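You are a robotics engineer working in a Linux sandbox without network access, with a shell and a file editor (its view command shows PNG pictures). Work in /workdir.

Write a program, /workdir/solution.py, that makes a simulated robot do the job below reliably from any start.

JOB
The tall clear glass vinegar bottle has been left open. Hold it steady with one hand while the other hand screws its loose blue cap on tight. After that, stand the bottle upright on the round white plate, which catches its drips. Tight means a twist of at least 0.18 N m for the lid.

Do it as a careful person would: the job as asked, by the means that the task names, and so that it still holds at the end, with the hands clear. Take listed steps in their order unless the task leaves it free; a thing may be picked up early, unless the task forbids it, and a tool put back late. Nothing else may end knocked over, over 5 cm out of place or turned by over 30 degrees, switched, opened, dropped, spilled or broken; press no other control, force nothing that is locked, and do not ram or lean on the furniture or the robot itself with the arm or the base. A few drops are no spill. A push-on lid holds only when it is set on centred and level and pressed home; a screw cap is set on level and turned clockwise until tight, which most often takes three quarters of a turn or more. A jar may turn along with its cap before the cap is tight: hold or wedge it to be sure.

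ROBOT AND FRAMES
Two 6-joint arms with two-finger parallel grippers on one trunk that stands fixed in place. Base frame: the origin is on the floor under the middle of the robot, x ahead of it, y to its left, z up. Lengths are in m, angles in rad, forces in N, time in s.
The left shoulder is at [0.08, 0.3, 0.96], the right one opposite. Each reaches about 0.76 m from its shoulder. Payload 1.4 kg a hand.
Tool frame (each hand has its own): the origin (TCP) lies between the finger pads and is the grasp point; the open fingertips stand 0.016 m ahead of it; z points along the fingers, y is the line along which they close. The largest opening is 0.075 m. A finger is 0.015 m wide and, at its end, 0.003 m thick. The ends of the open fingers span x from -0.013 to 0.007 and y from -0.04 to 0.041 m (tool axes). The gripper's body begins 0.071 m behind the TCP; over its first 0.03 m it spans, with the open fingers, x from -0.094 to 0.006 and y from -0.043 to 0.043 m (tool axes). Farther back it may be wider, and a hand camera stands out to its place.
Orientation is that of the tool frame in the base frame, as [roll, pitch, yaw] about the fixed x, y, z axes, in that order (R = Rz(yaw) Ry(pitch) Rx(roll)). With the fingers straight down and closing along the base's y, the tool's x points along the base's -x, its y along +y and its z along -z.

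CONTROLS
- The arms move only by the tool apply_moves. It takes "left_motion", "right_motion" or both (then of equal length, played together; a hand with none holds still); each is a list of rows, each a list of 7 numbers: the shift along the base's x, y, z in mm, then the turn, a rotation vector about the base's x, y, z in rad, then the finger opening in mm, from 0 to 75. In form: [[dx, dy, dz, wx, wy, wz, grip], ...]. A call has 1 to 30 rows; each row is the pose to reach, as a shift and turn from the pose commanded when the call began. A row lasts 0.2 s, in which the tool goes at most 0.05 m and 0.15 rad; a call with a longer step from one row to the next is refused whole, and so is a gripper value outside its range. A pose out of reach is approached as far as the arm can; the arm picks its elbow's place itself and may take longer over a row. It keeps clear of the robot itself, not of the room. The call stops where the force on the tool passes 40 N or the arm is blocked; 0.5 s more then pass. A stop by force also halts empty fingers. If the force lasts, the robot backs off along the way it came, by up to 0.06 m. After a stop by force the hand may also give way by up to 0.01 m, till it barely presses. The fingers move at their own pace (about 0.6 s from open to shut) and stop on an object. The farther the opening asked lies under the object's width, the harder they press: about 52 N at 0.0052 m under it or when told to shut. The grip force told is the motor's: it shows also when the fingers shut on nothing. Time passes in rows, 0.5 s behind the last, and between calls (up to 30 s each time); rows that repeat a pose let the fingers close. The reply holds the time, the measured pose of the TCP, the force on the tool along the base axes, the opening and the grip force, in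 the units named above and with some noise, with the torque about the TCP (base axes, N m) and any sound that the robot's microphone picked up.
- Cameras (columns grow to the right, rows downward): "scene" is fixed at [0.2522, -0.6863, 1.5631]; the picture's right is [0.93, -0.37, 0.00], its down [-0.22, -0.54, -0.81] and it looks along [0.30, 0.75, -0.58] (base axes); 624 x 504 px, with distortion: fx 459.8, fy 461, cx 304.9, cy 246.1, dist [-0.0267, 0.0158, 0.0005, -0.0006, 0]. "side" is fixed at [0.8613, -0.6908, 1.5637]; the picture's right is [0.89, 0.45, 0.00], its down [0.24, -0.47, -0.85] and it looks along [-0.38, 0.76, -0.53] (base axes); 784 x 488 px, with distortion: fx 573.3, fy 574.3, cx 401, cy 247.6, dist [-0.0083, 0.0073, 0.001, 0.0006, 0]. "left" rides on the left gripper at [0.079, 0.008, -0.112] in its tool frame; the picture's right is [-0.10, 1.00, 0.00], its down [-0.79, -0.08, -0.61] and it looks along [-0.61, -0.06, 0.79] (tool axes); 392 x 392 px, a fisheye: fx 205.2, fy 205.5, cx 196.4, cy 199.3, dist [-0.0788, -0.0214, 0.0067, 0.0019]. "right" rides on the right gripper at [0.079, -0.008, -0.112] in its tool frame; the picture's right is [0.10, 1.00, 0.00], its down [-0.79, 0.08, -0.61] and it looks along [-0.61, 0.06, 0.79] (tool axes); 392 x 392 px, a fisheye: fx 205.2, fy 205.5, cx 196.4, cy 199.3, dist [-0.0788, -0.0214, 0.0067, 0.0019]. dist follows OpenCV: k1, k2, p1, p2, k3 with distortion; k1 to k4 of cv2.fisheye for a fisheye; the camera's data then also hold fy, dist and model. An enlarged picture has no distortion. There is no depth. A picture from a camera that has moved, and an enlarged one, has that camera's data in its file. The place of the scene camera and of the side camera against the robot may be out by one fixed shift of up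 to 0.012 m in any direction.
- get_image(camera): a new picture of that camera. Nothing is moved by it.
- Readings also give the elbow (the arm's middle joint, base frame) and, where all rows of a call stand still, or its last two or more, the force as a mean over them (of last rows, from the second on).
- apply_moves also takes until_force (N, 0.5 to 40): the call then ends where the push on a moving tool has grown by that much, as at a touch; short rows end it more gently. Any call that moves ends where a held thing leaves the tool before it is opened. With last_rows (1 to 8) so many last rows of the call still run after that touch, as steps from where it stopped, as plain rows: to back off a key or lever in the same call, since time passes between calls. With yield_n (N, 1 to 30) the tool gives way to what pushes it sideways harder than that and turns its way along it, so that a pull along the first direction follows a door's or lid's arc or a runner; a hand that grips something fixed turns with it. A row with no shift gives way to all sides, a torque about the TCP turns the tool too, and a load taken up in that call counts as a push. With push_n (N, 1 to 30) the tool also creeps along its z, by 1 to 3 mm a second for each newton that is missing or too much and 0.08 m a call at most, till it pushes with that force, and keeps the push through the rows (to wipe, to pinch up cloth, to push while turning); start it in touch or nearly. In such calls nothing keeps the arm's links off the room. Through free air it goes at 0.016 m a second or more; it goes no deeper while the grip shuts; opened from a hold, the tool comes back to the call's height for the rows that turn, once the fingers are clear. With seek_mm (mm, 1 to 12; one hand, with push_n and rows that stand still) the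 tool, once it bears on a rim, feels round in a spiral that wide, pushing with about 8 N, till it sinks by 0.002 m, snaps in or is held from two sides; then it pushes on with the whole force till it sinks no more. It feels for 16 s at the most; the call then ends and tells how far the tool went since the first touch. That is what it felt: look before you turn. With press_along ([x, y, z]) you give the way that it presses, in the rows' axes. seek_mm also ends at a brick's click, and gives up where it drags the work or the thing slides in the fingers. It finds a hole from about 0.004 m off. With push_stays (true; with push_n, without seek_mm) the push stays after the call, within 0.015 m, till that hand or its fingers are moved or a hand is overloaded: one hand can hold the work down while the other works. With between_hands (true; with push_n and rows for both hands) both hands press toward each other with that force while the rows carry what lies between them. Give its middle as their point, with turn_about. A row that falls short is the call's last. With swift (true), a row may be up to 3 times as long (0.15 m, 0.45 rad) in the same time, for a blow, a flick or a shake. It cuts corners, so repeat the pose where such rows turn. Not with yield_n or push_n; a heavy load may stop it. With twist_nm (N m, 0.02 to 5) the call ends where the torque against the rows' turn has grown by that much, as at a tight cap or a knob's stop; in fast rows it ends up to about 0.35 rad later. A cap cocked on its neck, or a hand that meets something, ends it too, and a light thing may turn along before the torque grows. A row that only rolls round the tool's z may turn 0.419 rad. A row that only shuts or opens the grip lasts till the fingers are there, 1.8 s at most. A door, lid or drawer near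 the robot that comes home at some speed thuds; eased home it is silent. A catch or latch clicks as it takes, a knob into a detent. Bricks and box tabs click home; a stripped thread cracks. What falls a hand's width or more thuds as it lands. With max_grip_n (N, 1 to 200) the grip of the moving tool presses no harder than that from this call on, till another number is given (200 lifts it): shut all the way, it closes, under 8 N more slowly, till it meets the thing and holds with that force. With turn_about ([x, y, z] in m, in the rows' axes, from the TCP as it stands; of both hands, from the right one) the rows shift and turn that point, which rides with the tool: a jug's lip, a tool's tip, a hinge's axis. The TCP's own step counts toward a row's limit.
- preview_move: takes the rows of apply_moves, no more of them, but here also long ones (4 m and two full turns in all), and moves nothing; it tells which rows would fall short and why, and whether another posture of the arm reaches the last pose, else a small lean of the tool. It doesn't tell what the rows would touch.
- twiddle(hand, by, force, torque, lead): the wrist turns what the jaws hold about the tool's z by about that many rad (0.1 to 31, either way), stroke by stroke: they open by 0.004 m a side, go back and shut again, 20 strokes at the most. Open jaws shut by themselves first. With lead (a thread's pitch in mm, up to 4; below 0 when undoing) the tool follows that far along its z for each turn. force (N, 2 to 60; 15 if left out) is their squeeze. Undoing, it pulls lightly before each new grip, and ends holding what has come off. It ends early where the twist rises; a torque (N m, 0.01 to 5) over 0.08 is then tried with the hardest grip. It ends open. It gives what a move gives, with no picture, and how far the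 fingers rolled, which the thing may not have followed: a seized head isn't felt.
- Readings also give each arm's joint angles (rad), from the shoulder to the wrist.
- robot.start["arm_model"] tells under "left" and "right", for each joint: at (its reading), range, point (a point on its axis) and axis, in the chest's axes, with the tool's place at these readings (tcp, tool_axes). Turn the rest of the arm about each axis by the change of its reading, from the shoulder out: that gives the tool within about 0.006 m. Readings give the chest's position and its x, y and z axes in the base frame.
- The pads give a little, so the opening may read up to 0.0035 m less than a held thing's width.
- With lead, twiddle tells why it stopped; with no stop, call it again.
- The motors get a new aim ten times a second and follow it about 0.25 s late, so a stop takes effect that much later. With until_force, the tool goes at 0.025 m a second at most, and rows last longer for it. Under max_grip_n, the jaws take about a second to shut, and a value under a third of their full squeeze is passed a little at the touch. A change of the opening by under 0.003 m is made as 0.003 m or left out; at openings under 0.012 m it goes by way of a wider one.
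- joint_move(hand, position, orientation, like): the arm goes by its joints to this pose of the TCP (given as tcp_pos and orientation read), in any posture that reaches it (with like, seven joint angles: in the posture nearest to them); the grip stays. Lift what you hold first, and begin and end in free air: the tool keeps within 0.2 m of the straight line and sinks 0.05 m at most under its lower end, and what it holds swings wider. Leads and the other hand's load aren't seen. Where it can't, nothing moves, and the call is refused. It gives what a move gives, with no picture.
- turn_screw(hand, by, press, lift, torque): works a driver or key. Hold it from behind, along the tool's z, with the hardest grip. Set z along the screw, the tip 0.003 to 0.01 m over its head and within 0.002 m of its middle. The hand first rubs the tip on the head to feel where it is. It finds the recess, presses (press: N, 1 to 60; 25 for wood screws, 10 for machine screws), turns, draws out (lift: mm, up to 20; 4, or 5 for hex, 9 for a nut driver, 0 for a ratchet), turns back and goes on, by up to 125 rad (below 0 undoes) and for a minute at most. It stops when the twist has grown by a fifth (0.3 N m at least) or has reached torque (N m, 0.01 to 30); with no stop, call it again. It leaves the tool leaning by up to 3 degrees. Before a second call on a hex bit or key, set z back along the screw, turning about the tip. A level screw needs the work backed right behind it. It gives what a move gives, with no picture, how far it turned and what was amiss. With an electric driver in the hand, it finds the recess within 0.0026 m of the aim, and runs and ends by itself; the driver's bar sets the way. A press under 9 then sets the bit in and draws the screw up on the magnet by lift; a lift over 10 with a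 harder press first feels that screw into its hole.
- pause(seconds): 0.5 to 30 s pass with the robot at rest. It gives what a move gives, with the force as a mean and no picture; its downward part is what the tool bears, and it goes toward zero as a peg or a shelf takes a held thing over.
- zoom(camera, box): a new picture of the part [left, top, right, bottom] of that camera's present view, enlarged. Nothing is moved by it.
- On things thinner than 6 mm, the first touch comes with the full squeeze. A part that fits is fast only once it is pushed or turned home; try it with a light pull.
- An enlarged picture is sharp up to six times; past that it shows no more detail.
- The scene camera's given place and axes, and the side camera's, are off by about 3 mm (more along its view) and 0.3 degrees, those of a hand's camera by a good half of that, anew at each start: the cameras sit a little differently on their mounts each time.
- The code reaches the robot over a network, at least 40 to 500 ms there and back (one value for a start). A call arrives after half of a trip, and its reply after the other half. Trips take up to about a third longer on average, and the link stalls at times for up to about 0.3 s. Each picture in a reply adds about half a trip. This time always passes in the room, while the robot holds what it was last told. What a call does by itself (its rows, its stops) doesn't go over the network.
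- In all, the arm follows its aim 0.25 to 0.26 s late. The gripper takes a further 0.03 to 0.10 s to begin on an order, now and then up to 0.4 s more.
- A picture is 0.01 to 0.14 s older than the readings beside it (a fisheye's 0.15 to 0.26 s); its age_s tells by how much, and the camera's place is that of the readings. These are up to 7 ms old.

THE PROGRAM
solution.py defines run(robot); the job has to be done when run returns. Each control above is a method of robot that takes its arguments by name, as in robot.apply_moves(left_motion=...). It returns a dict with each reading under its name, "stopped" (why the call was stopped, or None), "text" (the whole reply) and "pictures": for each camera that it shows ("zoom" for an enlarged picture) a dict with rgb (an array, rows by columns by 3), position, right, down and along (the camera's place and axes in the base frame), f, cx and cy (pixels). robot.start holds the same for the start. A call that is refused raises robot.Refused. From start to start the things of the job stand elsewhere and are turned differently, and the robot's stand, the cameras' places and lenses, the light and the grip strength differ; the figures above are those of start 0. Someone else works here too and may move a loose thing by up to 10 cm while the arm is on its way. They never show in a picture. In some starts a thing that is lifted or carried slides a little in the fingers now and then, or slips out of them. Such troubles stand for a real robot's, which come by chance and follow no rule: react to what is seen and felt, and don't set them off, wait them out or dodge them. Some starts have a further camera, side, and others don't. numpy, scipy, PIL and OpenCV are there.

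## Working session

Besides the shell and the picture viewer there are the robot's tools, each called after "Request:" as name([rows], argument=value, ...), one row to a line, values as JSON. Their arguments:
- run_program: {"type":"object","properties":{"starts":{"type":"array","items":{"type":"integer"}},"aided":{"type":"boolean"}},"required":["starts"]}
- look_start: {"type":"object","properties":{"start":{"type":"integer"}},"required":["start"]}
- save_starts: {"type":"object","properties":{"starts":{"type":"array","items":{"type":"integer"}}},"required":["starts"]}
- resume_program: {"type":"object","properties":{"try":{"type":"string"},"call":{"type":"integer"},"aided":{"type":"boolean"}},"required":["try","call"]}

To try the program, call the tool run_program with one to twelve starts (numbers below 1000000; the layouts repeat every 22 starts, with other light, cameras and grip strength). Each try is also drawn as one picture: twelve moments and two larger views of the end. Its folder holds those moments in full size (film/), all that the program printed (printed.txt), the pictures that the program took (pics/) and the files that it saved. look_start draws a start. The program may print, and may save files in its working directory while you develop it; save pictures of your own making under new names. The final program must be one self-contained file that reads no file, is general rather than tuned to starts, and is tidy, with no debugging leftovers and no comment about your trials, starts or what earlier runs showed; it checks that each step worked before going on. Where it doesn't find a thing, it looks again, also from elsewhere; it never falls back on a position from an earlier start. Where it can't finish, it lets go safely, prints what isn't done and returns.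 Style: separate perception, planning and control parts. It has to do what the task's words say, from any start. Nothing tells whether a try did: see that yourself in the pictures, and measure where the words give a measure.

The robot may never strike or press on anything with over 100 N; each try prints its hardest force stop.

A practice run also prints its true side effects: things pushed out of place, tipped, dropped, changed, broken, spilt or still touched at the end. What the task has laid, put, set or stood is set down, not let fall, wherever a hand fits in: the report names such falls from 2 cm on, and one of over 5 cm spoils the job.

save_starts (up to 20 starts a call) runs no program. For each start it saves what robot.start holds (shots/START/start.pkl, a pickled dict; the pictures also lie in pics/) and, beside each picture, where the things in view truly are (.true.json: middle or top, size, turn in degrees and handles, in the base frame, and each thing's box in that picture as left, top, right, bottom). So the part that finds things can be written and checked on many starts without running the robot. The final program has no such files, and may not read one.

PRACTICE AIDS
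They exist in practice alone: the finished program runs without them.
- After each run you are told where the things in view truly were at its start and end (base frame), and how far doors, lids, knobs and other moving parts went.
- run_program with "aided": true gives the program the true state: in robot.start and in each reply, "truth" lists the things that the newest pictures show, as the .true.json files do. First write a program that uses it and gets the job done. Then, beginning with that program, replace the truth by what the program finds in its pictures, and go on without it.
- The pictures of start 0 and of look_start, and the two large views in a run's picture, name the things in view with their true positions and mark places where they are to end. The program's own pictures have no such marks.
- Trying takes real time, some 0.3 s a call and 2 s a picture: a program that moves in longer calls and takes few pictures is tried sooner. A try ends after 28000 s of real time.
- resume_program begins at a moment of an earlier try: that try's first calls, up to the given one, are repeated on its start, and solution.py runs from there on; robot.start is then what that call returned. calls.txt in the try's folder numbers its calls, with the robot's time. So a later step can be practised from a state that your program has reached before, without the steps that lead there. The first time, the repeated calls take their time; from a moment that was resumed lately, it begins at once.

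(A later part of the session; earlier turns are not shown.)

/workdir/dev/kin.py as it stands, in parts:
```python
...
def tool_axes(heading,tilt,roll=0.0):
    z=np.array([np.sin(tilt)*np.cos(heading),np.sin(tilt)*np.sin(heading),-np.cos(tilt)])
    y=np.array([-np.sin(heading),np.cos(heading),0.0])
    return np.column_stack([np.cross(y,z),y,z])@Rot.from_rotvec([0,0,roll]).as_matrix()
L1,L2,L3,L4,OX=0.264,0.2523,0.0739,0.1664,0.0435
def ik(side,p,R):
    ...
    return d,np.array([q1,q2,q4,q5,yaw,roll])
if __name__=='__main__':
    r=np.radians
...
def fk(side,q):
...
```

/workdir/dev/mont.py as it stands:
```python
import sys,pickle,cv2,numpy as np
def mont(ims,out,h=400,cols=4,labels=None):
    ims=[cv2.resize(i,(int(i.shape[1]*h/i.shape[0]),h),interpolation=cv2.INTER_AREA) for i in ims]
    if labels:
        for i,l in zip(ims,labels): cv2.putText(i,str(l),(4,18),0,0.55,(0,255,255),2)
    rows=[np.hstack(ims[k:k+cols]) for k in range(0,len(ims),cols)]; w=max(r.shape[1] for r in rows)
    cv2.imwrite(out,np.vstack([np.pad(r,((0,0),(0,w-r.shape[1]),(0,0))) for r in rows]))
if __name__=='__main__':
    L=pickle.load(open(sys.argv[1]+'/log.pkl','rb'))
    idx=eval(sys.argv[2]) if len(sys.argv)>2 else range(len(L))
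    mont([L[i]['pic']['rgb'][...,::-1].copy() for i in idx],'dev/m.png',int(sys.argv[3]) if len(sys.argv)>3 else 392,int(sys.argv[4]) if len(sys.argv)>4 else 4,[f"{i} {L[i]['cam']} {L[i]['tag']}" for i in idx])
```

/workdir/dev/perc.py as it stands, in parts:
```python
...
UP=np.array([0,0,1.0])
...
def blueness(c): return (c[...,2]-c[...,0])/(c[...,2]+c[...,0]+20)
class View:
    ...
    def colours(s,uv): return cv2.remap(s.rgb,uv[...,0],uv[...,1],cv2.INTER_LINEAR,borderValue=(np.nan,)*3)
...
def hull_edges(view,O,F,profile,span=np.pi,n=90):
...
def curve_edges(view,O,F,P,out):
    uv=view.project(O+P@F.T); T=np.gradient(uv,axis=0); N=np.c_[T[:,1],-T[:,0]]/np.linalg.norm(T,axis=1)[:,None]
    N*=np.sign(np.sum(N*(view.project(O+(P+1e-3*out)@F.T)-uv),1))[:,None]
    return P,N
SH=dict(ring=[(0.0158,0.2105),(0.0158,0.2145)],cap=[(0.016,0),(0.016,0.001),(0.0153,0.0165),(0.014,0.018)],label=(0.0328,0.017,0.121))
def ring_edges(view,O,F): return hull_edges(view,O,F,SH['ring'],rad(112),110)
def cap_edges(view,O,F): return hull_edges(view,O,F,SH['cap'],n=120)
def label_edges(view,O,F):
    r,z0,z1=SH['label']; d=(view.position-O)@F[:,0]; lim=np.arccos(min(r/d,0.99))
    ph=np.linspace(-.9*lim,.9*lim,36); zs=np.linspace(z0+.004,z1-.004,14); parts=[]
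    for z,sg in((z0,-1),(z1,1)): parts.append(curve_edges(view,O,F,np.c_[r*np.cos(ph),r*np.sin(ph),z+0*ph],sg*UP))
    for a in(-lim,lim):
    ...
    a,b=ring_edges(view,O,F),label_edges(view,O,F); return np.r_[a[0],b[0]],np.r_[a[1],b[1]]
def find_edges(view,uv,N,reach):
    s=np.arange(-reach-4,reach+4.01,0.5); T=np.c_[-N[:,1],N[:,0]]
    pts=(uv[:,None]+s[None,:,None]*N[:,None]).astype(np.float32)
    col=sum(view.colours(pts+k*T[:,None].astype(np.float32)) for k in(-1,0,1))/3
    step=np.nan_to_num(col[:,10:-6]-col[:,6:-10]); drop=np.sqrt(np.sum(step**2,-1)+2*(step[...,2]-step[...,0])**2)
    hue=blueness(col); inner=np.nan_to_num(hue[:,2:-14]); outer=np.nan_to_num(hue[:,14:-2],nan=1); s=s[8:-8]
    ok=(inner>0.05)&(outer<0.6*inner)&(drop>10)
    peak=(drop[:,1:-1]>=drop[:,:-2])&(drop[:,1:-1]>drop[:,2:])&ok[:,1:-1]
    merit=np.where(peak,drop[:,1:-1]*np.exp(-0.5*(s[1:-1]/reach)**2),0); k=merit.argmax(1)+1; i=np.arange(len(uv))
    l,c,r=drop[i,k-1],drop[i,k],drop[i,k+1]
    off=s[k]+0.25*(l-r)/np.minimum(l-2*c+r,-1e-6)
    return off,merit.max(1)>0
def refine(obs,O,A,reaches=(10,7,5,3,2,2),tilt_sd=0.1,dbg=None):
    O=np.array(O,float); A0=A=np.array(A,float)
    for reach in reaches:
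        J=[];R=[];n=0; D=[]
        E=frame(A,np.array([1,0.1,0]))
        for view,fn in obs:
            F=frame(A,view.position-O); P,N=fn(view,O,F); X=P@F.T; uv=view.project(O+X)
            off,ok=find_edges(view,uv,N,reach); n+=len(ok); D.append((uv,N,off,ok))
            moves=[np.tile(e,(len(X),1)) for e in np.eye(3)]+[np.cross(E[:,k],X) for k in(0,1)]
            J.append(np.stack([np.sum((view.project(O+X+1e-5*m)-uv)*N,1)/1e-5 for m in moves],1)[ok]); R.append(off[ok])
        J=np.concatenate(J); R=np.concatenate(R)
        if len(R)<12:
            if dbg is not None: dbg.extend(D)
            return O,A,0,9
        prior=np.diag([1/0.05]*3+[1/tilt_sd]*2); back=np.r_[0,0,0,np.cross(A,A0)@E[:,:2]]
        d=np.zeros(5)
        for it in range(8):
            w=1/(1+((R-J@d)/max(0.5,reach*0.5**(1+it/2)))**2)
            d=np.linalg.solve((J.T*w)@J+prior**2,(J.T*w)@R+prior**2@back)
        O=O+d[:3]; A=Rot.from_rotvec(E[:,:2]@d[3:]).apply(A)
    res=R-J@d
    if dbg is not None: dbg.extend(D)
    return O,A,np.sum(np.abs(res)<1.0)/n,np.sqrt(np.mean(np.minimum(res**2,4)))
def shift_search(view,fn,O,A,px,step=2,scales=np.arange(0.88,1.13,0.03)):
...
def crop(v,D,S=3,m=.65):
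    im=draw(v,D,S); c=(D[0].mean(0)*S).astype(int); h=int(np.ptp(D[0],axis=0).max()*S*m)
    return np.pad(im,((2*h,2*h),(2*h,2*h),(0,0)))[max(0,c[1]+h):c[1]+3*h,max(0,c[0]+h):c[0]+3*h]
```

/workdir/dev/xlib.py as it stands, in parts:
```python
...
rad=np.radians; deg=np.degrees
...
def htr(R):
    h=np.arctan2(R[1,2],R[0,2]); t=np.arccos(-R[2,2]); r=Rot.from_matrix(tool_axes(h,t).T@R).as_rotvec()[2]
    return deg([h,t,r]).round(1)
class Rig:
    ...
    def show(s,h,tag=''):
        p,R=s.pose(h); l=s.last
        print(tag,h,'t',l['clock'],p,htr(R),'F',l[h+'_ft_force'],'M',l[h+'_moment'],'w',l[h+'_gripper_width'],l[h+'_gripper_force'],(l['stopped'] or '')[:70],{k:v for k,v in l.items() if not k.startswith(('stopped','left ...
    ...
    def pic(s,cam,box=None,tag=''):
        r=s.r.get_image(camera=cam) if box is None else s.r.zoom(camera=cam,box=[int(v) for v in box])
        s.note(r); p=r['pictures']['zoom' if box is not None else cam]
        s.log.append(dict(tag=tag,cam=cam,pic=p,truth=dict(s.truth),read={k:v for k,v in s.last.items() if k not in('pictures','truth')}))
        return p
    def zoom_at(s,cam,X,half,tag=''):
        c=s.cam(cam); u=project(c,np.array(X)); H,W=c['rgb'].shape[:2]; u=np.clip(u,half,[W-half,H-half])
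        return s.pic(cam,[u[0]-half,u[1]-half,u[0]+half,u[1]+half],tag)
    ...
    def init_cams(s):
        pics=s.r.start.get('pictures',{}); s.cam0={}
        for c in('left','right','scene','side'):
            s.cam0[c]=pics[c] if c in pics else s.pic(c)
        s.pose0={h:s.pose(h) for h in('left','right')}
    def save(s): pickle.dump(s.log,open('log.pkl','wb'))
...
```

```bash
cd /workdir; python3 - <<'E'
k=open('dev/kin.py').read()
k=k[k.index('L1,L2'):k.index("if __name__")]+k[k.index('def fk'):]
open('dev/arm.py','w').write(k+'''
DRAG=np.array([3.5,13,9,8,5,5])*1e-3; BITE=np.array([6,2.5,6,8,8,6])*1e-3; KP=np.array([80,80,80,10,10,10.])
class Arm:
    def __init__(s,g,side):
        s.g=g; s.side=side; s.aim=g.pose(side); s.bias=np.zeros(6); s.slide=np.zeros(6); s.force=np.zeros(3)
    @property
    def pose(s): return s.g.pose(s.side)
    def q(s,pose=None): return ik(s.side,*(pose or s.pose))[1]
    def move(s,p=None,R=None,pivot=np.zeros(3),step=0.025,turn=0.09,learn=0.5,force=None,hold=0,**kw):
        p0,R0=s.pose; R=R0 if R is None else R; c0=p0+R0@pivot; c=c0 if p is None else np.array(p,float)
        w=Rot.from_matrix(R@R0.T).as_rotvec(); n=int(np.clip(np.ceil(max(np.linalg.norm(c-c0)/step,np.linalg.norm(w)/turn)),2,30-hold))
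        f0=s.force; f1=f0 if force is None else np.array(force,float)
        q0=qp=s.q(); ph=s.slide.copy(); rows=[]
        for k in range(1,n+1):
            Rk=Rot.from_rotvec(w*k/n).as_matrix()@R0; q=s.q((c0+(c-c0)*k/n-Rk@pivot,Rk))
            ph+=(np.sign(q-qp)-ph)*(1-np.exp(-np.abs(q-qp)/BITE)); qp=q
            load=fk(s.side,q)[2][:3].T@(f0+(f1-f0)*k/n)/KP
            pc,Rc,_=fk(s.side,q+s.bias+load+DRAG*ph)
            rows.append([*(1000*(pc-s.aim[0])),*Rot.from_matrix(Rc@s.aim[1].T).as_rotvec(),s.g.grip[s.side]])
        s.g.last=s.g.r.apply_moves(**{s.side+'_motion':[[float(x) for x in r] for r in rows+[rows[-1]]*hold]},**kw); s.force=f1
        s.aim=(pc,Rc)
        if s.g.last['stopped']: print('STOP',s.g.last['stopped']); s.aim=s.pose; s.slide[:]=0; return
        q=s.q(); s.lag=s.q(s.aim)-q; rest=s.lag-load; dq=q-q0
        moved=1-np.exp(-np.abs(dq)/BITE); exp=s.slide+(np.sign(dq)-s.slide)*moved
        if n>3: exp=np.where(np.abs(ph)>0.9,np.where(np.abs(dq)>0.03,ph,exp),exp)
        if learn:
            s.bias+=learn*moved*(rest-s.bias-DRAG*exp); s.bias+=learn*(np.clip(s.bias,rest-1.15*DRAG,rest+1.15*DRAG)-s.bias)
        s.slide=np.clip((rest-s.bias)/DRAG,-1.15,1.15)
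    def go(s,p,R,tries=3,tol=0.001,pivot=np.zeros(3),**kw):
        for i in range(tries):
            s.move(p,R,pivot,**kw); p0,R0=s.pose; e=np.array(p)-p0-R0@pivot; w=Rot.from_matrix(R@R0.T).as_rotvec()
            print('   go',s.side,i,(e*1000).round(1),deg(w).round(1),'bias',(s.bias*1000).round())
            if np.linalg.norm(e)<tol and np.linalg.norm(w)<0.015: break
''')
E
cat > dev/e5.py <<'E'
SH['ring']=[(0.01545,0.2105),(0.01545,0.2145)]
def run(robot):
    g=Rig(robot); g.init_cams(); a=Arm(g,'right')
    B=np.array(g.truth['vinegar bottle']['centre']); B[2]=0.91
    hold=np.array([0.0138,0.0018,-0.0078]); RR=tool_axes(rad(65),rad(85))
    a.go((0.55,-0.2,1.17),tool_axes(rad(40),rad(85)),tries=2)
    a.go(B+[0,0,0.233+0.018],RR,pivot=hold)
    def look(tag='both'):
        p,R=g.pose('right')
        v=View(g.zoom_at('right',B+[0,0,0.228],55,tag))
        O,_=shift_search(v,cap_edges,p+R@hold,UP,10,scales=[1]); O,A,q,r=refine([(v,cap_edges)],O,UP)
        Ob,_=shift_search(v,ring_edges,B,UP,60); Ob,Ab,qb,rb=refine([(v,ring_edges)],Ob,UP)
        top=Ob+Ab*0.233
        print('cap',deg(A[:2]).round(1),round(q,2),'top',top,deg(Ab[:2]).round(1),round(qb,2),'rel',((O-top)*1000).round(1),'hold',(R.T@(O-p)*1000).round(1))
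        b,l=g.truth['vinegar bottle'],g.truth['lid']; print('   truth',b['centre'],b['tilt'],b['yaw'],l['centre'],l['tilt'],l['yaw'],{k:v for k,v in l.items() if k not in('name','centre','size','yaw','tilt','foot_top_z')})
        return O,A,top,Ab
    for h in (0.008,0.004):
        O,A,top,Ab=look(); p,R=a.pose; a.go(p+R@hold+top+[0,0,h]-O,RR,pivot=hold,tol=0.0007)
    O,A,top,Ab=look(); p,R=a.pose; c=p+R@hold+top-O
    a.move(c+[0,0,-0.008],RR,pivot=hold,step=0.003,learn=0); g.show('right','down'); look('down')
    p,R=a.pose; a.move(c*[1,1,0]+(p+R@hold)*UP,RR,pivot=hold,force=(0,0,-2),learn=0); g.show('right','press'); look('press')
    for h in(50,35,20,10):
        p,R=a.pose; a.move(c*[1,1,0]+(p+R@hold)*UP,tool_axes(rad(h),rad(85)),pivot=hold,turn=0.06,learn=0); g.show('right','turn'); look(f'turn{h}')
    g.pic('side')
    g.save()
E
cat dev/xlib.py dev/perc.py dev/arm.py dev/e5.py > solution.py
```

```text
(no output)
```

Request:
resume_program(try="runs/006_start0", call=49, aided=true)

```text
start 0: the program ran to its end; ended at 83 s after 30 calls; force stops 0; side effects: vinegar is still touched; vinegar/cap is still touched; picture: runs/009_start0/film.png
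truly, at the start (base frame, m): vinegar bottle middle [0.607, -0.009, 1.026], turned -33.0 degrees; side plate middle [0.63, 0.262, 0.92], turned 33.0 degrees; lid middle [0.64, -0.18, 0.919], turned -90.0 degrees
truly, at the end (base frame, m): vinegar bottle middle [0.6, -0.078, 1.027], turned -33.0 degrees; side plate middle [0.63, 0.262, 0.92], turned 33.0 degrees; lid middle [0.601, -0.071, 1.152], turned -88.0 degrees; dish brush middle [0.825, 0.02, 0.93], turned -86.0 degrees; sink plug middle [0.84, -0.2, 0.924], turned -90.0 degrees; right hot plate heat dial middle [0.958, -0.01, 0.953], turned to 210.0 degrees (shut 210.0, open 0.0); sponge middle [0.97, -0.215, 0.926]
truly, parts that move: right hot plate heat dial turns from 210 (shut) to 0 (open) degrees: 210 at the start, 210 to 210 on the way, 210 at the end
-1. -2.  5. -9.  2.  1.]
   go right 2 [-0.6 -0.3  0.5] [-0.1  0.3  0. ] bias [-1. -2.  3. -4.  2.  1.]
cap [ 0.2 -1.6] 0.41 top [ 0.5987 -0.0754  1.1472] [ 0.4 -0.5] 0.71 rel [ 1.3 -0.7  7.2] hold [13.5  1.7 -7.1]
   truth [0.6, -0.078, 1.027] 0 -33.0 [0.601, -0.079, 1.162] 0 -34.0 {}
   go right 0 [-0.4  1.4  1.4] [ 0.1 -0.   0.1] bias [-1. -1. -1. -2.  2.  2.]
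   go right 1 [-0.1  0.1  2.6] [ 0.  -0.2  0. ] bias [-1. -1. -6.  1.  2.  1.]
   go right 2 [-0.1 -0.2  1.9] [ 0.  -0.1 -0.1] bias [-1. -2. -8.  1.  2.  2.]
cap [ 0.8 -1.2] 0.56 top [ 0.5994 -0.0706  1.1492] [-1.3 -1.8] 0.68 rel [-0.8 -4.8  0. ] hold [13.6  1.9 -7.4]
   truth [0.6, -0.078, 1.027] 0 -33.0 [0.6, -0.078, 1.157] 0 -34.0 {}
down right t 72.8 [ 0.6046 -0.0645  1.1574] [65.1 85.2 -0.3] F [5.0, 0.1, 2.2] M [-0.03, 0.06, 0.07] w 0.0299 20.0  
cap [ 0.5 -0.9] 0.52 top [ 0.599  -0.075   1.1468] [ 0.6 -0.4] 0.7 rel [ 0.6  3.4 -2.5] hold [13.8  1.6 -7.4]
   truth [0.6, -0.078, 1.027] 0 -33.0 [0.6, -0.075, 1.152] 0 -34.0 {}
press right t 74.3 [ 0.6046 -0.0644  1.1562] [65.  84.5  0.8] F [-9.8, -2.5, -4.0] M [0.0, -0.07, -0.09] w 0.0299 19.9  
cap [ 1.5 -1.5] 0.5 top [ 0.5991 -0.0704  1.1484] [-1.3 -1. ] 0.67 rel [-0.4 -0.7 -4.7] hold [13.3  2.3 -7.3]
   truth [0.6, -0.078, 1.027] 0 -33.0 [0.6, -0.074, 1.152] 1 -34.0 {}
turn right t 76.4 [ 0.6061 -0.0653  1.1573] [50.2 85.1  0.1] F [2.0, -0.9, -0.1] M [-0.06, -0.04, 0.09] w 0.0299 19.2  
cap [ 0.5 -1.4] 0.49 top [ 0.6015 -0.0684  1.1505] [-2.  -0.8] 0.61 rel [-2.3 -2.2 -6.4] hold [13.8  1.9 -7.4]
   truth [0.6, -0.078, 1.027] 0 -33.0 [0.6, -0.073, 1.152] 0 -49.0 {}
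turn right t 78.5 [ 0.6073 -0.0661  1.1576] [35.6 84.8  0.1] F [5.9, 1.3, 4.5] M [-0.06, 0.07, 0.08] w 0.0299 19.4  
cap [ 0.9 -1.1] 0.5 top [ 0.5984 -0.0757  1.1472] [ 0.7 -1.6] 0.55 rel [ 0.9  5.6 -2.4] hold [13.5  1.3 -7.7]
   truth [0.6, -0.078, 1.027] 0 -33.0 [0.601, -0.073, 1.152] 1 -63.0 {}
turn right t 80.5 [ 0.6082 -0.0682  1.1577] [20.3 84.9  0.1] F [3.8, 1.5, 3.5] M [-0.05, -0.04, 0.1] w 0.0299 19.6  
cap [-0.2 -1.3] 0.49 top [ 0.6078 -0.0717  1.1538] [-4.4 -3.5] 0.62 rel [-8.5  2.3 -8.9] hold [13.6  2.  -7.6]
   truth [0.6, -0.078, 1.027] 0 -33.0 [0.601, -0.072, 1.152] 1 -79.0 {}
turn right t 82.3 [ 0.6078 -0.0681  1.1573] [10.8 84.7  0. ] F [-1.9, -1.2, 0.9] M [-0.06, 0.05, 0.12] w 0.0299 19.7  
cap [5.7 0. ] 0.2 top [ 0.5864 -0.0759  1.1419] [0.4 0.5] 0.43 rel [30.1  9.1 15. ] hold [-0.5 -0.4  8.8]
   truth [0.6, -0.078, 1.027] 0 -33.0 [0.601, -0.071, 1.152] 1 -88.0 {}
```

```bash
cd /workdir; cat > dev/c7.py <<'E'
import pickle,sys; sys.path.insert(0,'dev')
exec(open('dev/xlib.py').read()); exec(open('dev/perc.py').read())
from mont import mont
SH['ring']=[(0.01545,0.2105),(0.01545,0.2145)]
L=pickle.load(open('runs/009_start0/log.pkl','rb'))
B=np.array([0.6,-0.078,0.91]); ims=[]
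for e in L:
    if e['cam']!='right' or not e['tag']: continue
    v=View(e['pic']); O,sc=shift_search(v,ring_edges,B,UP,60); D=[]; o1=O+UP*.2125
    O,A,q,rms=refine([(v,ring_edges)],O,UP,dbg=D)
    print(e['tag'],o1,O+A*.2125,deg(A[:2]).round(1),round(q,2),round(rms,2))
    ims.append(crop(v,D[0],m=.75))
mont([ims[i] for i in (1,2,4,7,8,6)],'dev/m.png',480,3)
E
python3 dev/c7.py
```

```text
both [ 0.6016 -0.0654  1.13  ] [ 0.5987 -0.077   1.1266] [ 0.3 -0.4] 0.68 0.5
both [ 0.6012 -0.0656  1.13  ] [ 0.5986 -0.0752  1.1267] [ 0.4 -0.5] 0.71 0.46
both [ 0.6012 -0.0655  1.1299] [ 0.5998 -0.0699  1.1287] [-1.3 -1.8] 0.68 0.59
down [ 0.6004 -0.0692  1.129 ] [ 0.5988 -0.0749  1.1263] [ 0.6 -0.4] 0.7 0.36
press [ 0.5994 -0.0717  1.1269] [ 0.5996 -0.0701  1.1279] [-1.3 -1. ] 0.67 0.5
turn50 [ 0.6037 -0.0666  1.1307] [ 0.6022 -0.0681  1.1301] [-2.  -0.8] 0.61 0.67
turn35 [ 0.6061 -0.0674  1.1316] [ 0.5981 -0.0752  1.1268] [ 0.7 -1.6] 0.55 0.43
turn20 [ 0.609  -0.07    1.1322] [ 0.6094 -0.0704  1.1334] [-4.4 -3.5] 0.62 0.53
turn10 [ 0.6043 -0.0731  1.1293] [ 0.5863 -0.0761  1.1214] [0.4 0.5] 0.43 0.45
```

View /workdir/dev/m.png

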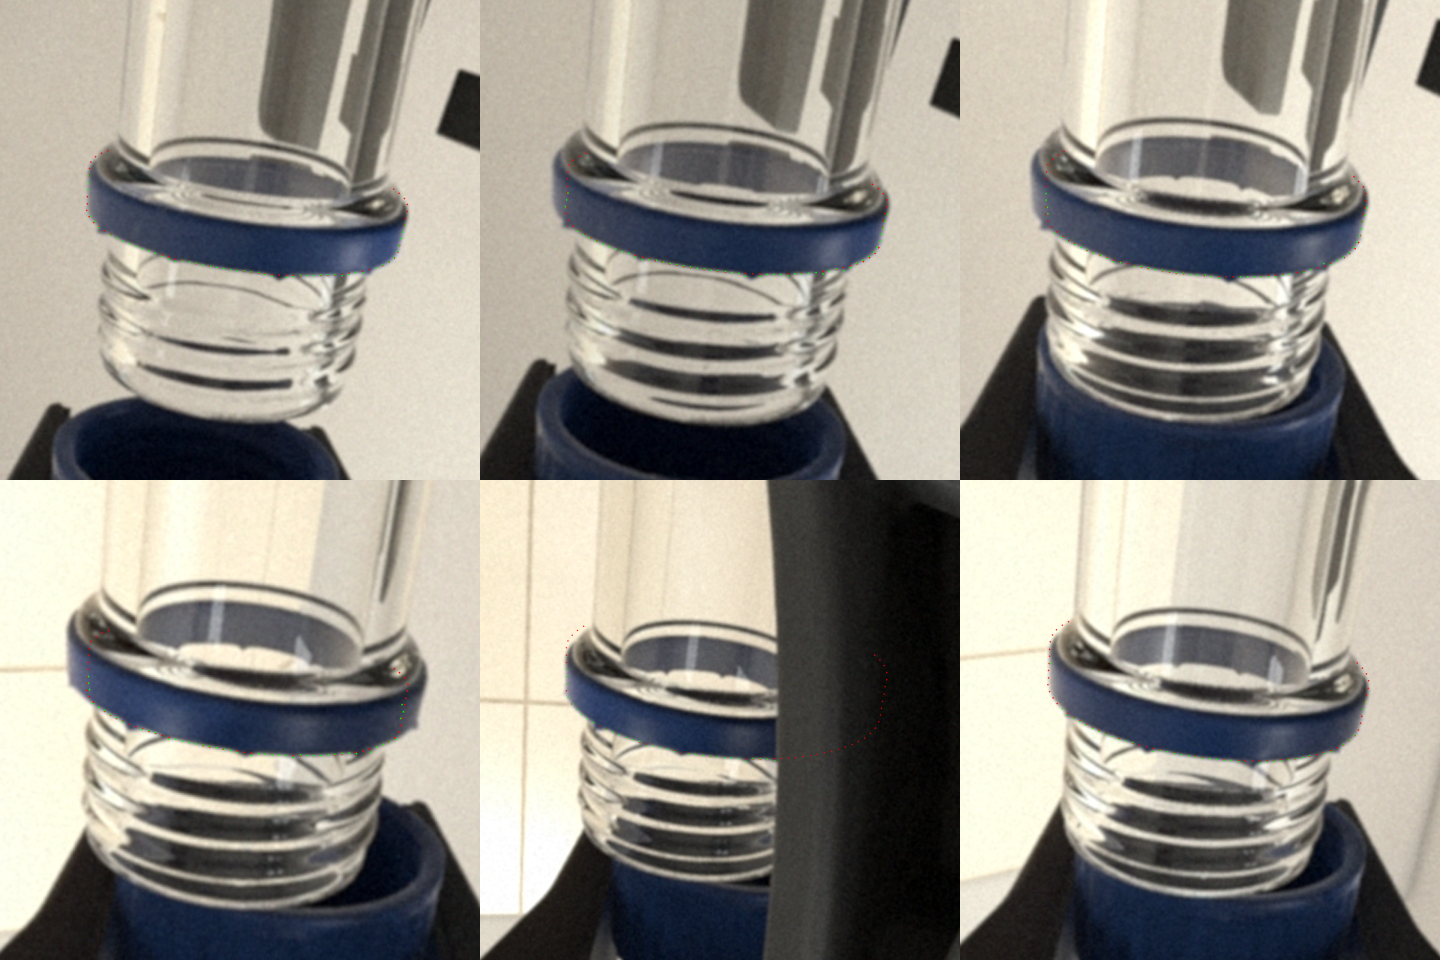

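```bash
cd /workdir; python3 - <<'E'
s=open('dev/perc.py').read()
a=s.index('def find_edges'); b=s.index('def refine')
s=s[:a]+'''from scipy.ndimage import maximum_filter1d
def find_edges(view,uv,N,reach):
    s=np.arange(-reach-8,reach+4.01,0.5); T=np.c_[-N[:,1],N[:,0]]
    pts=(uv[:,None]+s[None,:,None]*N[:,None]).astype(np.float32)
    col=sum(view.colours(pts+k*T[:,None].astype(np.float32)) for k in(-1,0,1))/3
    hue=blueness(col); j=np.arange(15,len(s)-7); s=s[j]
    step=np.nan_to_num(col[:,j+2]-col[:,j-2]); warm=step[...,0]-step[...,2]
    drop=np.sqrt(np.sum(step**2,-1)+2*warm**2)
    inner=maximum_filter1d(np.nan_to_num(hue),13,axis=1)[:,j-8]; outer=np.nan_to_num(hue[:,j+6],nan=1)
    ok=(inner>0.06)&(outer<0.5*inner)&(drop>10)&(warm>-2)
    peak=(drop[:,1:-1]>=drop[:,:-2])&(drop[:,1:-1]>drop[:,2:])&ok[:,1:-1]
    merit=np.where(peak,drop[:,1:-1]*np.exp(-0.5*(s[1:-1]/reach)**2),0); k=merit.argmax(1)+1; i=np.arange(len(uv))
    l,c,r=drop[i,k-1],drop[i,k],drop[i,k+1]
    off=s[k]+0.25*(l-r)/np.minimum(l-2*c+r,-1e-6)
    return off,merit.max(1)>0
'''+s[b:]
s=s.replace("def ring_edges(view,O,F): return hull_edges(view,O,F,SH['ring'],rad(112),110)",'''def ring_edges(view,O,F):
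    r,z=SH['ring'][0]; eye=(view.position-O)@F
    if eye[2]>z: return hull_edges(view,O,F,SH['ring'],rad(112),110)
    a=hull_edges(view,O,F,SH['ring'],rad(92),130); ph=np.linspace(-1.1,1.1,30)
    b=curve_edges(view,O,F,np.c_[r*np.cos(ph),r*np.sin(ph),z+0*ph],-UP)
    return np.r_[a[0],b[0]],np.r_[a[1],b[1]]''')
open('dev/perc.py','w').write(s)
E
cat > dev/c8.py <<'E'
import pickle,sys; sys.path.insert(0,'dev')
exec(open('dev/xlib.py').read()); exec(open('dev/perc.py').read())
from mont import mont
from scipy.optimize import minimize
SH['ring']=[(0.0155,0.2105),(0.0155,0.2145)]
L=pickle.load(open('runs/009_start0/log.pkl','rb'))+pickle.load(open('runs/007_start0/log.pkl','rb'))
L=[e for e in L if e['cam']=='right' and e['tag'] and e['tag']!='turn10']
B=np.array([0.6,-0.078,0.91]); hold=np.array([0.0138,0.0018,-0.0078])
V=[View(e['pic']) for e in L]; R0=[];C0=[]
for e,v in zip(L,V):
    O,sc=shift_search(v,ring_edges,B,UP,60); R0.append(refine([(v,ring_edges)],O,UP)[:2])
    p=np.array(e['read']['right_tcp_pos']); R=Rot.from_euler('xyz',e['read']['right_orientation']).as_matrix()
    C0.append(refine([(v,cap_edges)],p+R@hold,UP)[:2])
def cr(x):
    SH['ring']=[(0.0155+x[1]*1e-3,0.2125-x[0]*.5e-3),(0.0155-x[1]*1e-3,0.2125+x[0]*.5e-3)]
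    return np.mean([refine([(v,ring_edges)],*p,reaches=(3,2))[3] for v,p in zip(V,R0)])
r=minimize(cr,[4,0],method='Nelder-Mead',options=dict(initial_simplex=[[4,0],[4.3,0],[4,.1]],maxfev=30)); print(r.x,r.fun); cr(r.x)
L4=pickle.load(open('runs/004_start0/log.pkl','rb'));L6=pickle.load(open('runs/006_start0/log.pkl','rb'))
CV=[View(e['pic']) for e in (L4[2],L4[5],L4[15],L4[17],L6[0])]; CP=[refine([(v,cap_edges)],shift_search(v,cap_edges,np.array([.64,-.18,.91]),UP,90)[0],UP)[:2] for v in CV]
v=View(L6[8]['pic']); CV.append(v); CP.append(refine([(v,cap_edges)],np.array([.589,-.262,.981]),UP)[:2])
def cc(x):
    x=np.array(x)*1e-3; SH['cap']=[(0.0158,0),(0.0158,0.001),(x[0],x[1]-x[2]),(x[0]-.3*x[2],x[1]-.3*x[2]),(x[0]-x[2],x[1])]
    return np.mean([refine([(v,cap_edges)],*p,reaches=(4,3,2))[3] for v,p in zip(CV+V[:2],CP+C0[:2])])
r=minimize(cc,[15.3,18,1.4],method='Nelder-Mead',options=dict(initial_simplex=[[15.3,18,1.4],[15,18,1.4],[15.3,17.6,1.4],[15.3,18,1]],maxfev=60)); print(r.x,r.fun); cc(r.x)
for v,p in zip(CV,CP): O,A,q,rms=refine([(v,cap_edges)],*p); print(O,deg(A[:2]).round(1),round(q,2),round(rms,2))
for e,v,a,b in zip(L,V,R0,C0):
    Ob,Ab,qb,rb=refine([(v,ring_edges)],*a); O,A,q,r=refine([(v,cap_edges)],*b); top=Ob+Ab*.2125+UP*0.0205
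    tr=np.array(e['truth']['lid']['centre'])-[.6,-.078,1.152]
    print(e['tag'],top,deg(Ab[:2]).round(1),round(qb,2),round(rb,2),'cap',deg(A[:2]).round(1),round(q,2),round(r,2),'rel err',((O-top-tr)*1000).round(1))
E
python3 dev/c8.py
```

```text
[4.3684 0.0619] 0.5211613418330729
[15.1316 17.3802  1.8598] 0.43709432138495563
[ 0.6339 -0.1816  0.9106] [ 0.5 -0. ] 0.72 0.23
[ 0.6348 -0.1835  0.9127] [ 0.3 -0.7] 1.0 0.27
[ 0.6384 -0.1786  0.9117] [-1.4 -1.6] 0.85 0.64
[ 0.6352 -0.1802  0.9115] [ 0.1 -1.3] 0.78 0.74
[ 0.6378 -0.1773  0.9136] [-1.4 -0.4] 1.0 0.27
[ 0.5871 -0.2627  0.9805] [ 0.7 -1. ] 0.83 0.42
both [ 0.5989 -0.0764  1.1472] [ 0.2 -0.9] 0.78 0.73 cap [1.4 0. ] 0.48 0.53 rel err [-0.6 -1.8 -2.8]
both [ 0.5987 -0.0748  1.1473] [ 0.5 -0.6] 0.85 0.6 cap [ 0.2 -1.3] 0.47 0.48 rel err [-0.3 -1.9 -3.5]
both [ 0.5988 -0.0745  1.147 ] [ 0.5 -0.5] 0.87 0.51 cap [1.2 0.2] 0.62 0.43 rel err [-0.9 -2.6 -3.4]
down [ 0.5989 -0.0746  1.1467] [ 0.5 -0.4] 0.81 0.6 cap [0.8 0.4] 0.57 0.42 rel err [ 0.1 -1.6 -3.1]
press [ 0.5985 -0.0747  1.1459] [ 0.6 -0.3] 0.85 0.52 cap [1.8 0.1] 0.57 0.31 rel err [-0.3 -2.  -2.8]
turn50 [ 0.5986 -0.0748  1.1467] [ 0.6 -1. ] 0.79 0.6 cap [1.2 0.1] 0.52 0.61 rel err [-0.5 -2.3 -3.2]
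turn35 [ 0.5984 -0.0749  1.1473] [ 0.6 -1.7] 0.81 0.47 cap [2.7 1.6] 0.49 0.59 rel err [-2.6 -2.4 -4.2]
turn20 [ 0.5978 -0.0754  1.147 ] [ 0.5 -2. ] 0.82 0.46 cap [ 0.7 -0.7] 0.56 0.43 rel err [-1.  -0.7 -2.8]
both [ 0.5987 -0.0736  1.1467] [ 0.1 -1.4] 0.84 0.59 cap [ 0.1 -1.4] 0.62 0.48 rel err [-0.6 -2.9 -3.6]
both [ 0.5988 -0.0742  1.147 ] [ 0.2 -1. ] 0.86 0.51 cap [ 0.4 -0.3] 0.72 0.53 rel err [-0.8 -2.5 -3.7]
both [ 0.5987 -0.0745  1.1473] [ 0.4 -0.4] 0.85 0.44 cap [1.7 0.7] 0.59 0.37 rel err [-0.9 -2.2 -3.4]
both [ 0.5992 -0.0744  1.1464] [ 0.4 -1. ] 0.83 0.58 cap [-2.3  0.1] 0.59 0.45 rel err [-0.6 -2.8 -3.6]
```

```bash
cd /workdir; python3 - <<'E'
s=open('dev/perc.py').read()
a=s.index('SH=dict'); b=s.index('\n',a)
s=s[:a]+"SH=dict(ring=[(0.01526,0.2129),(0.01514,0.2172)],cap=[(0.0158,0),(0.0158,0.001),(0.01513,0.0156),(0.01457,0.0169),(0.0133,0.0174)],label=(0.0328,0.017,0.121))"+s[b:]
open('dev/perc.py','w').write(s)
s=open('dev/e5.py').read()
s=s[s.index('def run'):s.index("    for h in(50,35")].replace("top=Ob+Ab*0.233","top=Ob+Ab*0.215+UP*0.018")
s+='''    for k in range(3):
        for h in(50,35,20):
            p,R=a.pose; a.move(c*[1,1,0]+(p+R@hold)*UP,tool_axes(rad(h),rad(85)),pivot=hold,turn=0.06,learn=0); g.show('right','turn')
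        look(f'turn{k}')
        p,R=a.pose; g.grip['right']=45; a.move(None,None,force=(0,0,0),learn=0,hold=3); look('open')
        a.go(c*[1,1,0]+(p+R@hold)*UP,RR,pivot=hold,tries=2); g.grip['right']=0; a.move(None,None,learn=0,hold=6); g.show('right','shut'); look('shut')
    g.pic('side')
    g.save()
'''
open('dev/e5.py','w').write(s)
E
cat dev/xlib.py dev/perc.py dev/arm.py dev/e5.py > solution.py
```

```text
(no output)
```

Request:
resume_program(try="runs/006_start0", call=49, aided=true)

```text
start 0: the program ran to its end; ended at 118 s after 49 calls; force stops 0; side effects: vinegar is still touched; vinegar/cap is still touched; picture: runs/010_start0/film.png
truly, at the start (base frame, m): vinegar bottle middle [0.607, -0.009, 1.026], turned -33.0 degrees; side plate middle [0.63, 0.262, 0.92], turned 33.0 degrees; lid middle [0.64, -0.18, 0.919], turned -90.0 degrees
truly, at the end (base frame, m): vinegar bottle middle [0.6, -0.079, 1.027], turned -33.0 degrees; side plate middle [0.63, 0.262, 0.92], turned 33.0 degrees; lid middle [0.599, -0.079, 1.139], turned -167.0 degrees; dish brush middle [0.825, 0.02, 0.93], turned -86.0 degrees; sink plug middle [0.84, -0.2, 0.924], turned -90.0 degrees; right hot plate heat dial middle [0.958, -0.01, 0.953], turned to 210.0 degrees (shut 210.0, open 0.0); sponge middle [0.97, -0.215, 0.926]
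truly, parts that move: right hot plate heat dial turns from 210 (shut) to 0 (open) degrees: 210 at the start, 210 to 210 on the way, 210 at the end
99 18.2  
cap [1.2 0.7] 0.55 top [ 0.5988 -0.0797  1.1427] [ 0.8 -0.3] 0.72 rel [  0.2   0.2 -11.8] hold [ 16.9   1.3 -10.7]
   truth [0.6, -0.078, 1.027] 0 -33.0 [0.599, -0.078, 1.14] 0 -78.0 {}
turn right t 89.6 [ 0.6056 -0.0693  1.1483] [50.1 85.5 -0.4] F [6.1, 0.9, 2.5] M [-0.1, 0.14, 0.07] w 0.0299 18.4  
turn right t 91.3 [ 0.6072 -0.071   1.1481] [35.5 85.3 -0. ] F [2.6, 0.0, -0.2] M [-0.01, -0.05, 0.08] w 0.0299 18.6  
turn right t 93.2 [ 0.6074 -0.0737  1.1483] [20.3 85.2  0.1] F [1.6, -0.8, -2.1] M [0.06, -0.08, 0.11] w 0.0299 18.9  
cap [ 1.7 -1.3] 0.54 top [ 0.595  -0.0766  1.1445] [ 1.2 -1.3] 0.72 rel [  0.   -0.2 -12.3] hold [ 17.1   1.4 -11.2]
   truth [0.6, -0.079, 1.027] 0 -33.0 [0.599, -0.079, 1.14] 0 -123.0 {}
cap [ 0.4 -1.7] 0.62 top [ 0.5948 -0.0768  1.1445] [ 0.7 -1.6] 0.71 rel [  1.2   0.4 -11.5] hold [16.8  1.  -9.9]
   truth [0.6, -0.079, 1.027] 0 -33.0 [0.599, -0.079, 1.14] 0 -123.0 {}
   go right 0 [0.5 0.3 0.7] [-0.   0.   0.1] bias [ 0. -1. -4.  1.  1. -1.]
shut right t 101.4 [ 0.6051 -0.0695  1.1475] [64.9 84.7 -0.1] F [-3.2, -0.4, -1.5] M [-0.02, -0.03, -0.12] w 0.0296 18.3  
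cap [1.  0.2] 0.53 top [ 0.5978 -0.0804  1.1428] [0.7 0.1] 0.75 rel [  0.2   0.1 -12.3] hold [ 18.1   1.9 -11.2]
   truth [0.599, -0.079, 1.027] 0 -33.0 [0.599, -0.079, 1.14] 0 -123.0 {}
turn right t 103.6 [ 0.6054 -0.0691  1.149 ] [50.  85.3  0. ] F [9.9, 1.0, 3.3] M [-0.14, 0.19, 0.06] w 0.0296 18.5  
turn right t 105.3 [ 0.6071 -0.0714  1.1489] [35.3 85.2  0.5] F [3.2, -0.1, 0.2] M [0.07, 0.13, 0.1] w 0.0296 17.8  
turn right t 107.0 [ 0.6076 -0.0735  1.1492] [19.9 85.1  0.9] F [7.8, 1.8, 2.0] M [0.14, 0.16, 0.11] w 0.0296 18.3  
cap [ 0.7 -1.3] 0.51 top [ 0.5949 -0.0766  1.1449] [ 1.1 -1.4] 0.7 rel [  0.2  -0.1 -12.8] hold [ 18.2   0.9 -11.4]
   truth [0.6, -0.079, 1.027] 0 -33.0 [0.599, -0.079, 1.139] 0 -167.0 {}
cap [ 0.6 -1.6] 0.57 top [ 0.595  -0.0766  1.1448] [ 0.5 -1.6] 0.7 rel [  0.5   0.1 -12.6] hold [ 16.8   1.3 -10.6]
   truth [0.6, -0.079, 1.027] 0 -33.0 [0.599, -0.079, 1.139] 0 -167.0 {}
   go right 0 [ 0.8  0.7 -1.3] [-0.1 -0.1  0.1] bias [ 1.  2. -6.  2.  1. -4.]
   go right 1 [-0.2 -0.2 -0.3] [ 0.2 -0.1 -0.2] bias [ 1. -1. -0. -4.  1. -2.]
shut right t 116.8 [ 0.605  -0.0684  1.1503] [65.1 85.  -0.4] F [-4.3, -0.5, 0.2] M [-0.05, 0.02, -0.09] w 0.0294 19.0  
cap [4.3 1.2] 0.22 top [ 0.5979 -0.0799  1.1425] [0.9 0.4] 0.77 rel [ 1.2  4.3 -3.4] hold [12.   2.5 -8. ]
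   truth [0.6, -0.079, 1.027] 0 -33.0 [0.599, -0.079, 1.139] 0 -167.0 {}
```

```bash
cd /workdir; head -32 runs/010_start0/printed.txt | cut -c1-170; python3 dev/mont.py runs/010_start0 "range(5,15)" 300 5
```

```text
   go right 0 [-0.5  0.3  0.5] [-0.  -0.1  0.2] bias [-0.  8.  0. -1.  2. -1.]
   go right 0 [-1.2 -0.4  4.2] [ 0.3 -0.5  0. ] bias [-0.  3.  4. -7.  3.  2.]
   go right 1 [-1.2 -0.4  2.4] [ 0.1 -0.2 -0.1] bias [-1. -2.  4. -9.  3.  2.]
   go right 2 [-1.2  0.5  2.8] [-0.2 -0.2 -0.1] bias [ 0. -3.  2. -3.  2. -0.]
cap [ 1.  -0.4] 0.5 top [ 0.5978 -0.0772  1.1443] [ 0.3 -0.8] 0.76 rel [ 2.  -1.8 12.9] hold [14.9  2.9 -8.7]
   truth [0.6, -0.078, 1.027] 0 -33.0 [0.602, -0.08, 1.165] 1 -34.0 {}
   go right 0 [0.2 0.2 0.7] [-0.1 -0.3 -0.1] bias [ 1. -4.  1. -3.  1. -1.]
   go right 1 [ 1.4 -0.8  0.6] [-0.  -0.1 -0.2] bias [ 0. -2. -4. -2.  1. -1.]
   go right 2 [-0.7  0.  -4.6] [0.1 0.8 0.2] bias [ 0. -2.  4. -5.  2.  1.]
cap [-0.  -0.1] 0.52 top [ 0.598  -0.0768  1.1435] [ 0.3 -1. ] 0.76 rel [ 1.6 -1.4 14. ] hold [14.2  1.5 -9.2]
   truth [0.6, -0.078, 1.027] 0 -33.0 [0.601, -0.079, 1.166] 1 -34.0 {}
   go right 0 [-1.   0.9  2.8] [ 0.1 -0.1  0. ] bias [ 0. -4.  2. -4.  1.  2.]
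   go right 1 [ 0.2 -0.9  0.3] [-0.1 -0.1 -0.1] bias [-0. -4.  1. -2.  1.  0.]
   go right 2 [ 0.4 -0.3 -1.6] [-0.1  0.3  0. ] bias [-0. -2.  1. -2.  1. -0.]
cap [ 0.7 -0.2] 0.61 top [ 0.5979 -0.0768  1.1438] [ 0.5 -0.3] 0.87 rel [-0.7  0.7  5. ] hold [14.4  2.  -9. ]
   truth [0.6, -0.078, 1.027] 0 -33.0 [0.599, -0.077, 1.157] 0 -34.0 {}
down right t 72.0 [ 0.6041 -0.0692  1.1489] [64.9 85.1 -0.1] F [11.1, 2.2, 3.5] M [-0.01, 0.13, -0.04] w 0.0299 20.2  
cap [ 0.7 -0.4] 0.61 top [ 0.5988 -0.0787  1.1434] [0.8 0.3] 0.77 rel [-0.4  1.5 -8.3] hold [14.6  1.8 -8.5]
   truth [0.6, -0.078, 1.027] 0 -33.0 [0.599, -0.077, 1.143] 0 -34.0 {}
press right t 73.6 [ 0.6041 -0.0681  1.1449] [64.8 84.5  0.3] F [-7.9, -0.7, -2.2] M [0.21, -0.1, 0.07] w 0.0299 19.4  
cap [0.9 0.4] 0.57 top [ 0.5976 -0.0779  1.1423] [1.  0.1] 0.71 rel [  0.4   0.8 -10.9] hold [14.4  1.6 -9.3]
   truth [0.6, -0.078, 1.027] 0 -33.0 [0.599, -0.078, 1.141] 0 -34.0 {}
turn right t 75.8 [ 0.6049 -0.0699  1.1458] [50.  85.   0.3] F [8.4, 0.2, 5.6] M [-0.03, 0.27, 0.14] w 0.0299 19.6  
turn right t 77.5 [ 0.6061 -0.0718  1.1457] [35.4 85.   0.8] F [1.9, 1.3, 2.1] M [0.12, 0.1, 0.05] w 0.0299 19.4  
turn right t 79.3 [ 0.6066 -0.0727  1.146 ] [20.5 85.1  1.1] F [8.4, 2.0, 5.0] M [0.08, 0.21, 0.11] w 0.0299 19.3  
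cap [ 0.9 -0.8] 0.57 top [ 0.5947 -0.0761  1.1429] [ 1.8 -1.3] 0.68 rel [  1.3   0.5 -10.9] hold [14.9  0.7 -9.7]
   truth [0.6, -0.078, 1.027] 0 -32.0 [0.6, -0.078, 1.14] 0 -78.0 {}
cap [ 0.3 -1.3] 0.62 top [ 0.5956 -0.0759  1.1444] [-0.  -1.8] 0.79 rel [  1.5   0.5 -11. ] hold [11.6  0.3 -8.3]
   truth [0.6, -0.078, 1.027] 0 -32.0 [0.6, -0.078, 1.14] 0 -78.0 {}
   go right 0 [ 0.1 -0.2 -0.8] [-0.  -0.  -0.1] bias [-0. -3.  3. -3.  1. -0.]
shut right t 87.5 [ 0.6052 -0.0691  1.1468] [64.8 85.1 -0.4] F [-1.2, 0.7, 0.6] M [-0.1, 0.07, -0.14] w 0.0299 18.2  
cap [1.2 0.7] 0.55 top [ 0.5988 -0.0797  1.1427] [ 0.8 -0.3] 0.72 rel [  0.2   0.2 -11.8] hold [ 16.9   1.3 -10.7]
```

View /workdir/dev/m.png

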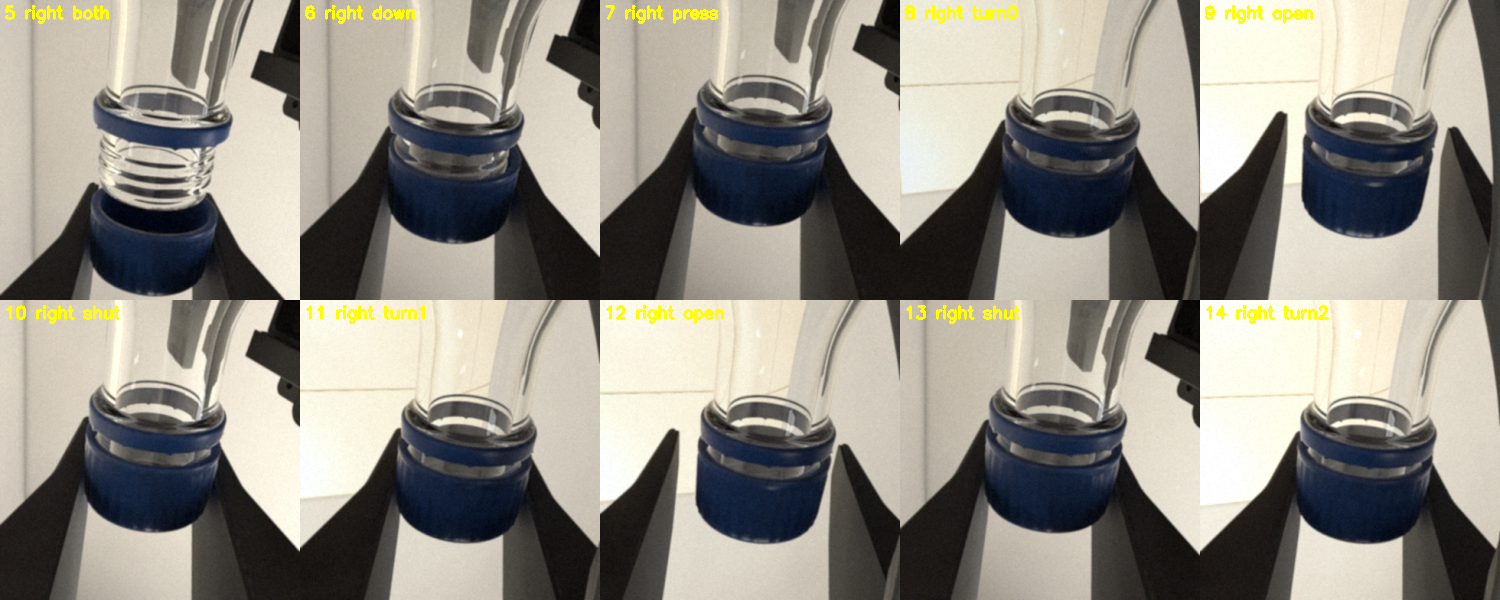

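```bash
cd /workdir; tail -3 runs/010_start0/calls.txt; cat > dev/e6.py <<'E'
def run(robot):
    g=Rig(robot); g.init_cams(); a=Arm(g,'right')
    B=np.array(g.truth['vinegar bottle']['centre']); B[2]=0.91
    hold=np.array([0.0138,0.0018,-0.0098]); RR=tool_axes(rad(70),rad(85))
    c=np.array([0.5995,-0.0775,1.1325])
    def look(tag='both'):
        v=View(g.zoom_at('right',B+[0,0,0.222],45,tag))
        Ob,_=shift_search(v,ring_edges,B,UP,40); Ob,Ab,qb,rb=refine([(v,ring_edges)],Ob,UP); top=Ob+Ab*0.215+UP*0.018
        O,A,q,r=refine([(v,cap_edges)],top-UP*0.013,UP)
        b,l=g.truth['vinegar bottle'],g.truth['lid']
        print('rel',((O-top)*1000).round(1),round(q,2),round(qb,2),'truth',b['centre'],b['tilt'],b['yaw'],l['centre'],l['tilt'],l['yaw'])
    for k in range(9):
        g.grip['right']=45; a.move(None,None,learn=0,hold=3)
        a.move(c,RR,pivot=hold); g.grip['right']=0; a.move(None,None,learn=0,hold=6,max_grip_n=25); M=[]
        for h in(60,50,40,30,20):
            a.move(c,tool_axes(rad(h),rad(85)),pivot=hold,turn=0.06,learn=0); M.append((g.last['right_moment'][2],g.last['left_moment'][2],float(htr(a.pose[1])[0])))
        print(M); look(f'turn{k}')
    g.pic('side')
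    g.save()
E
cat dev/xlib.py dev/perc.py dev/arm.py dev/e6.py > solution.py
```

```text
96 116.8 s apply_moves
97 117.0 s zoom
98 117.4 s get_image
```

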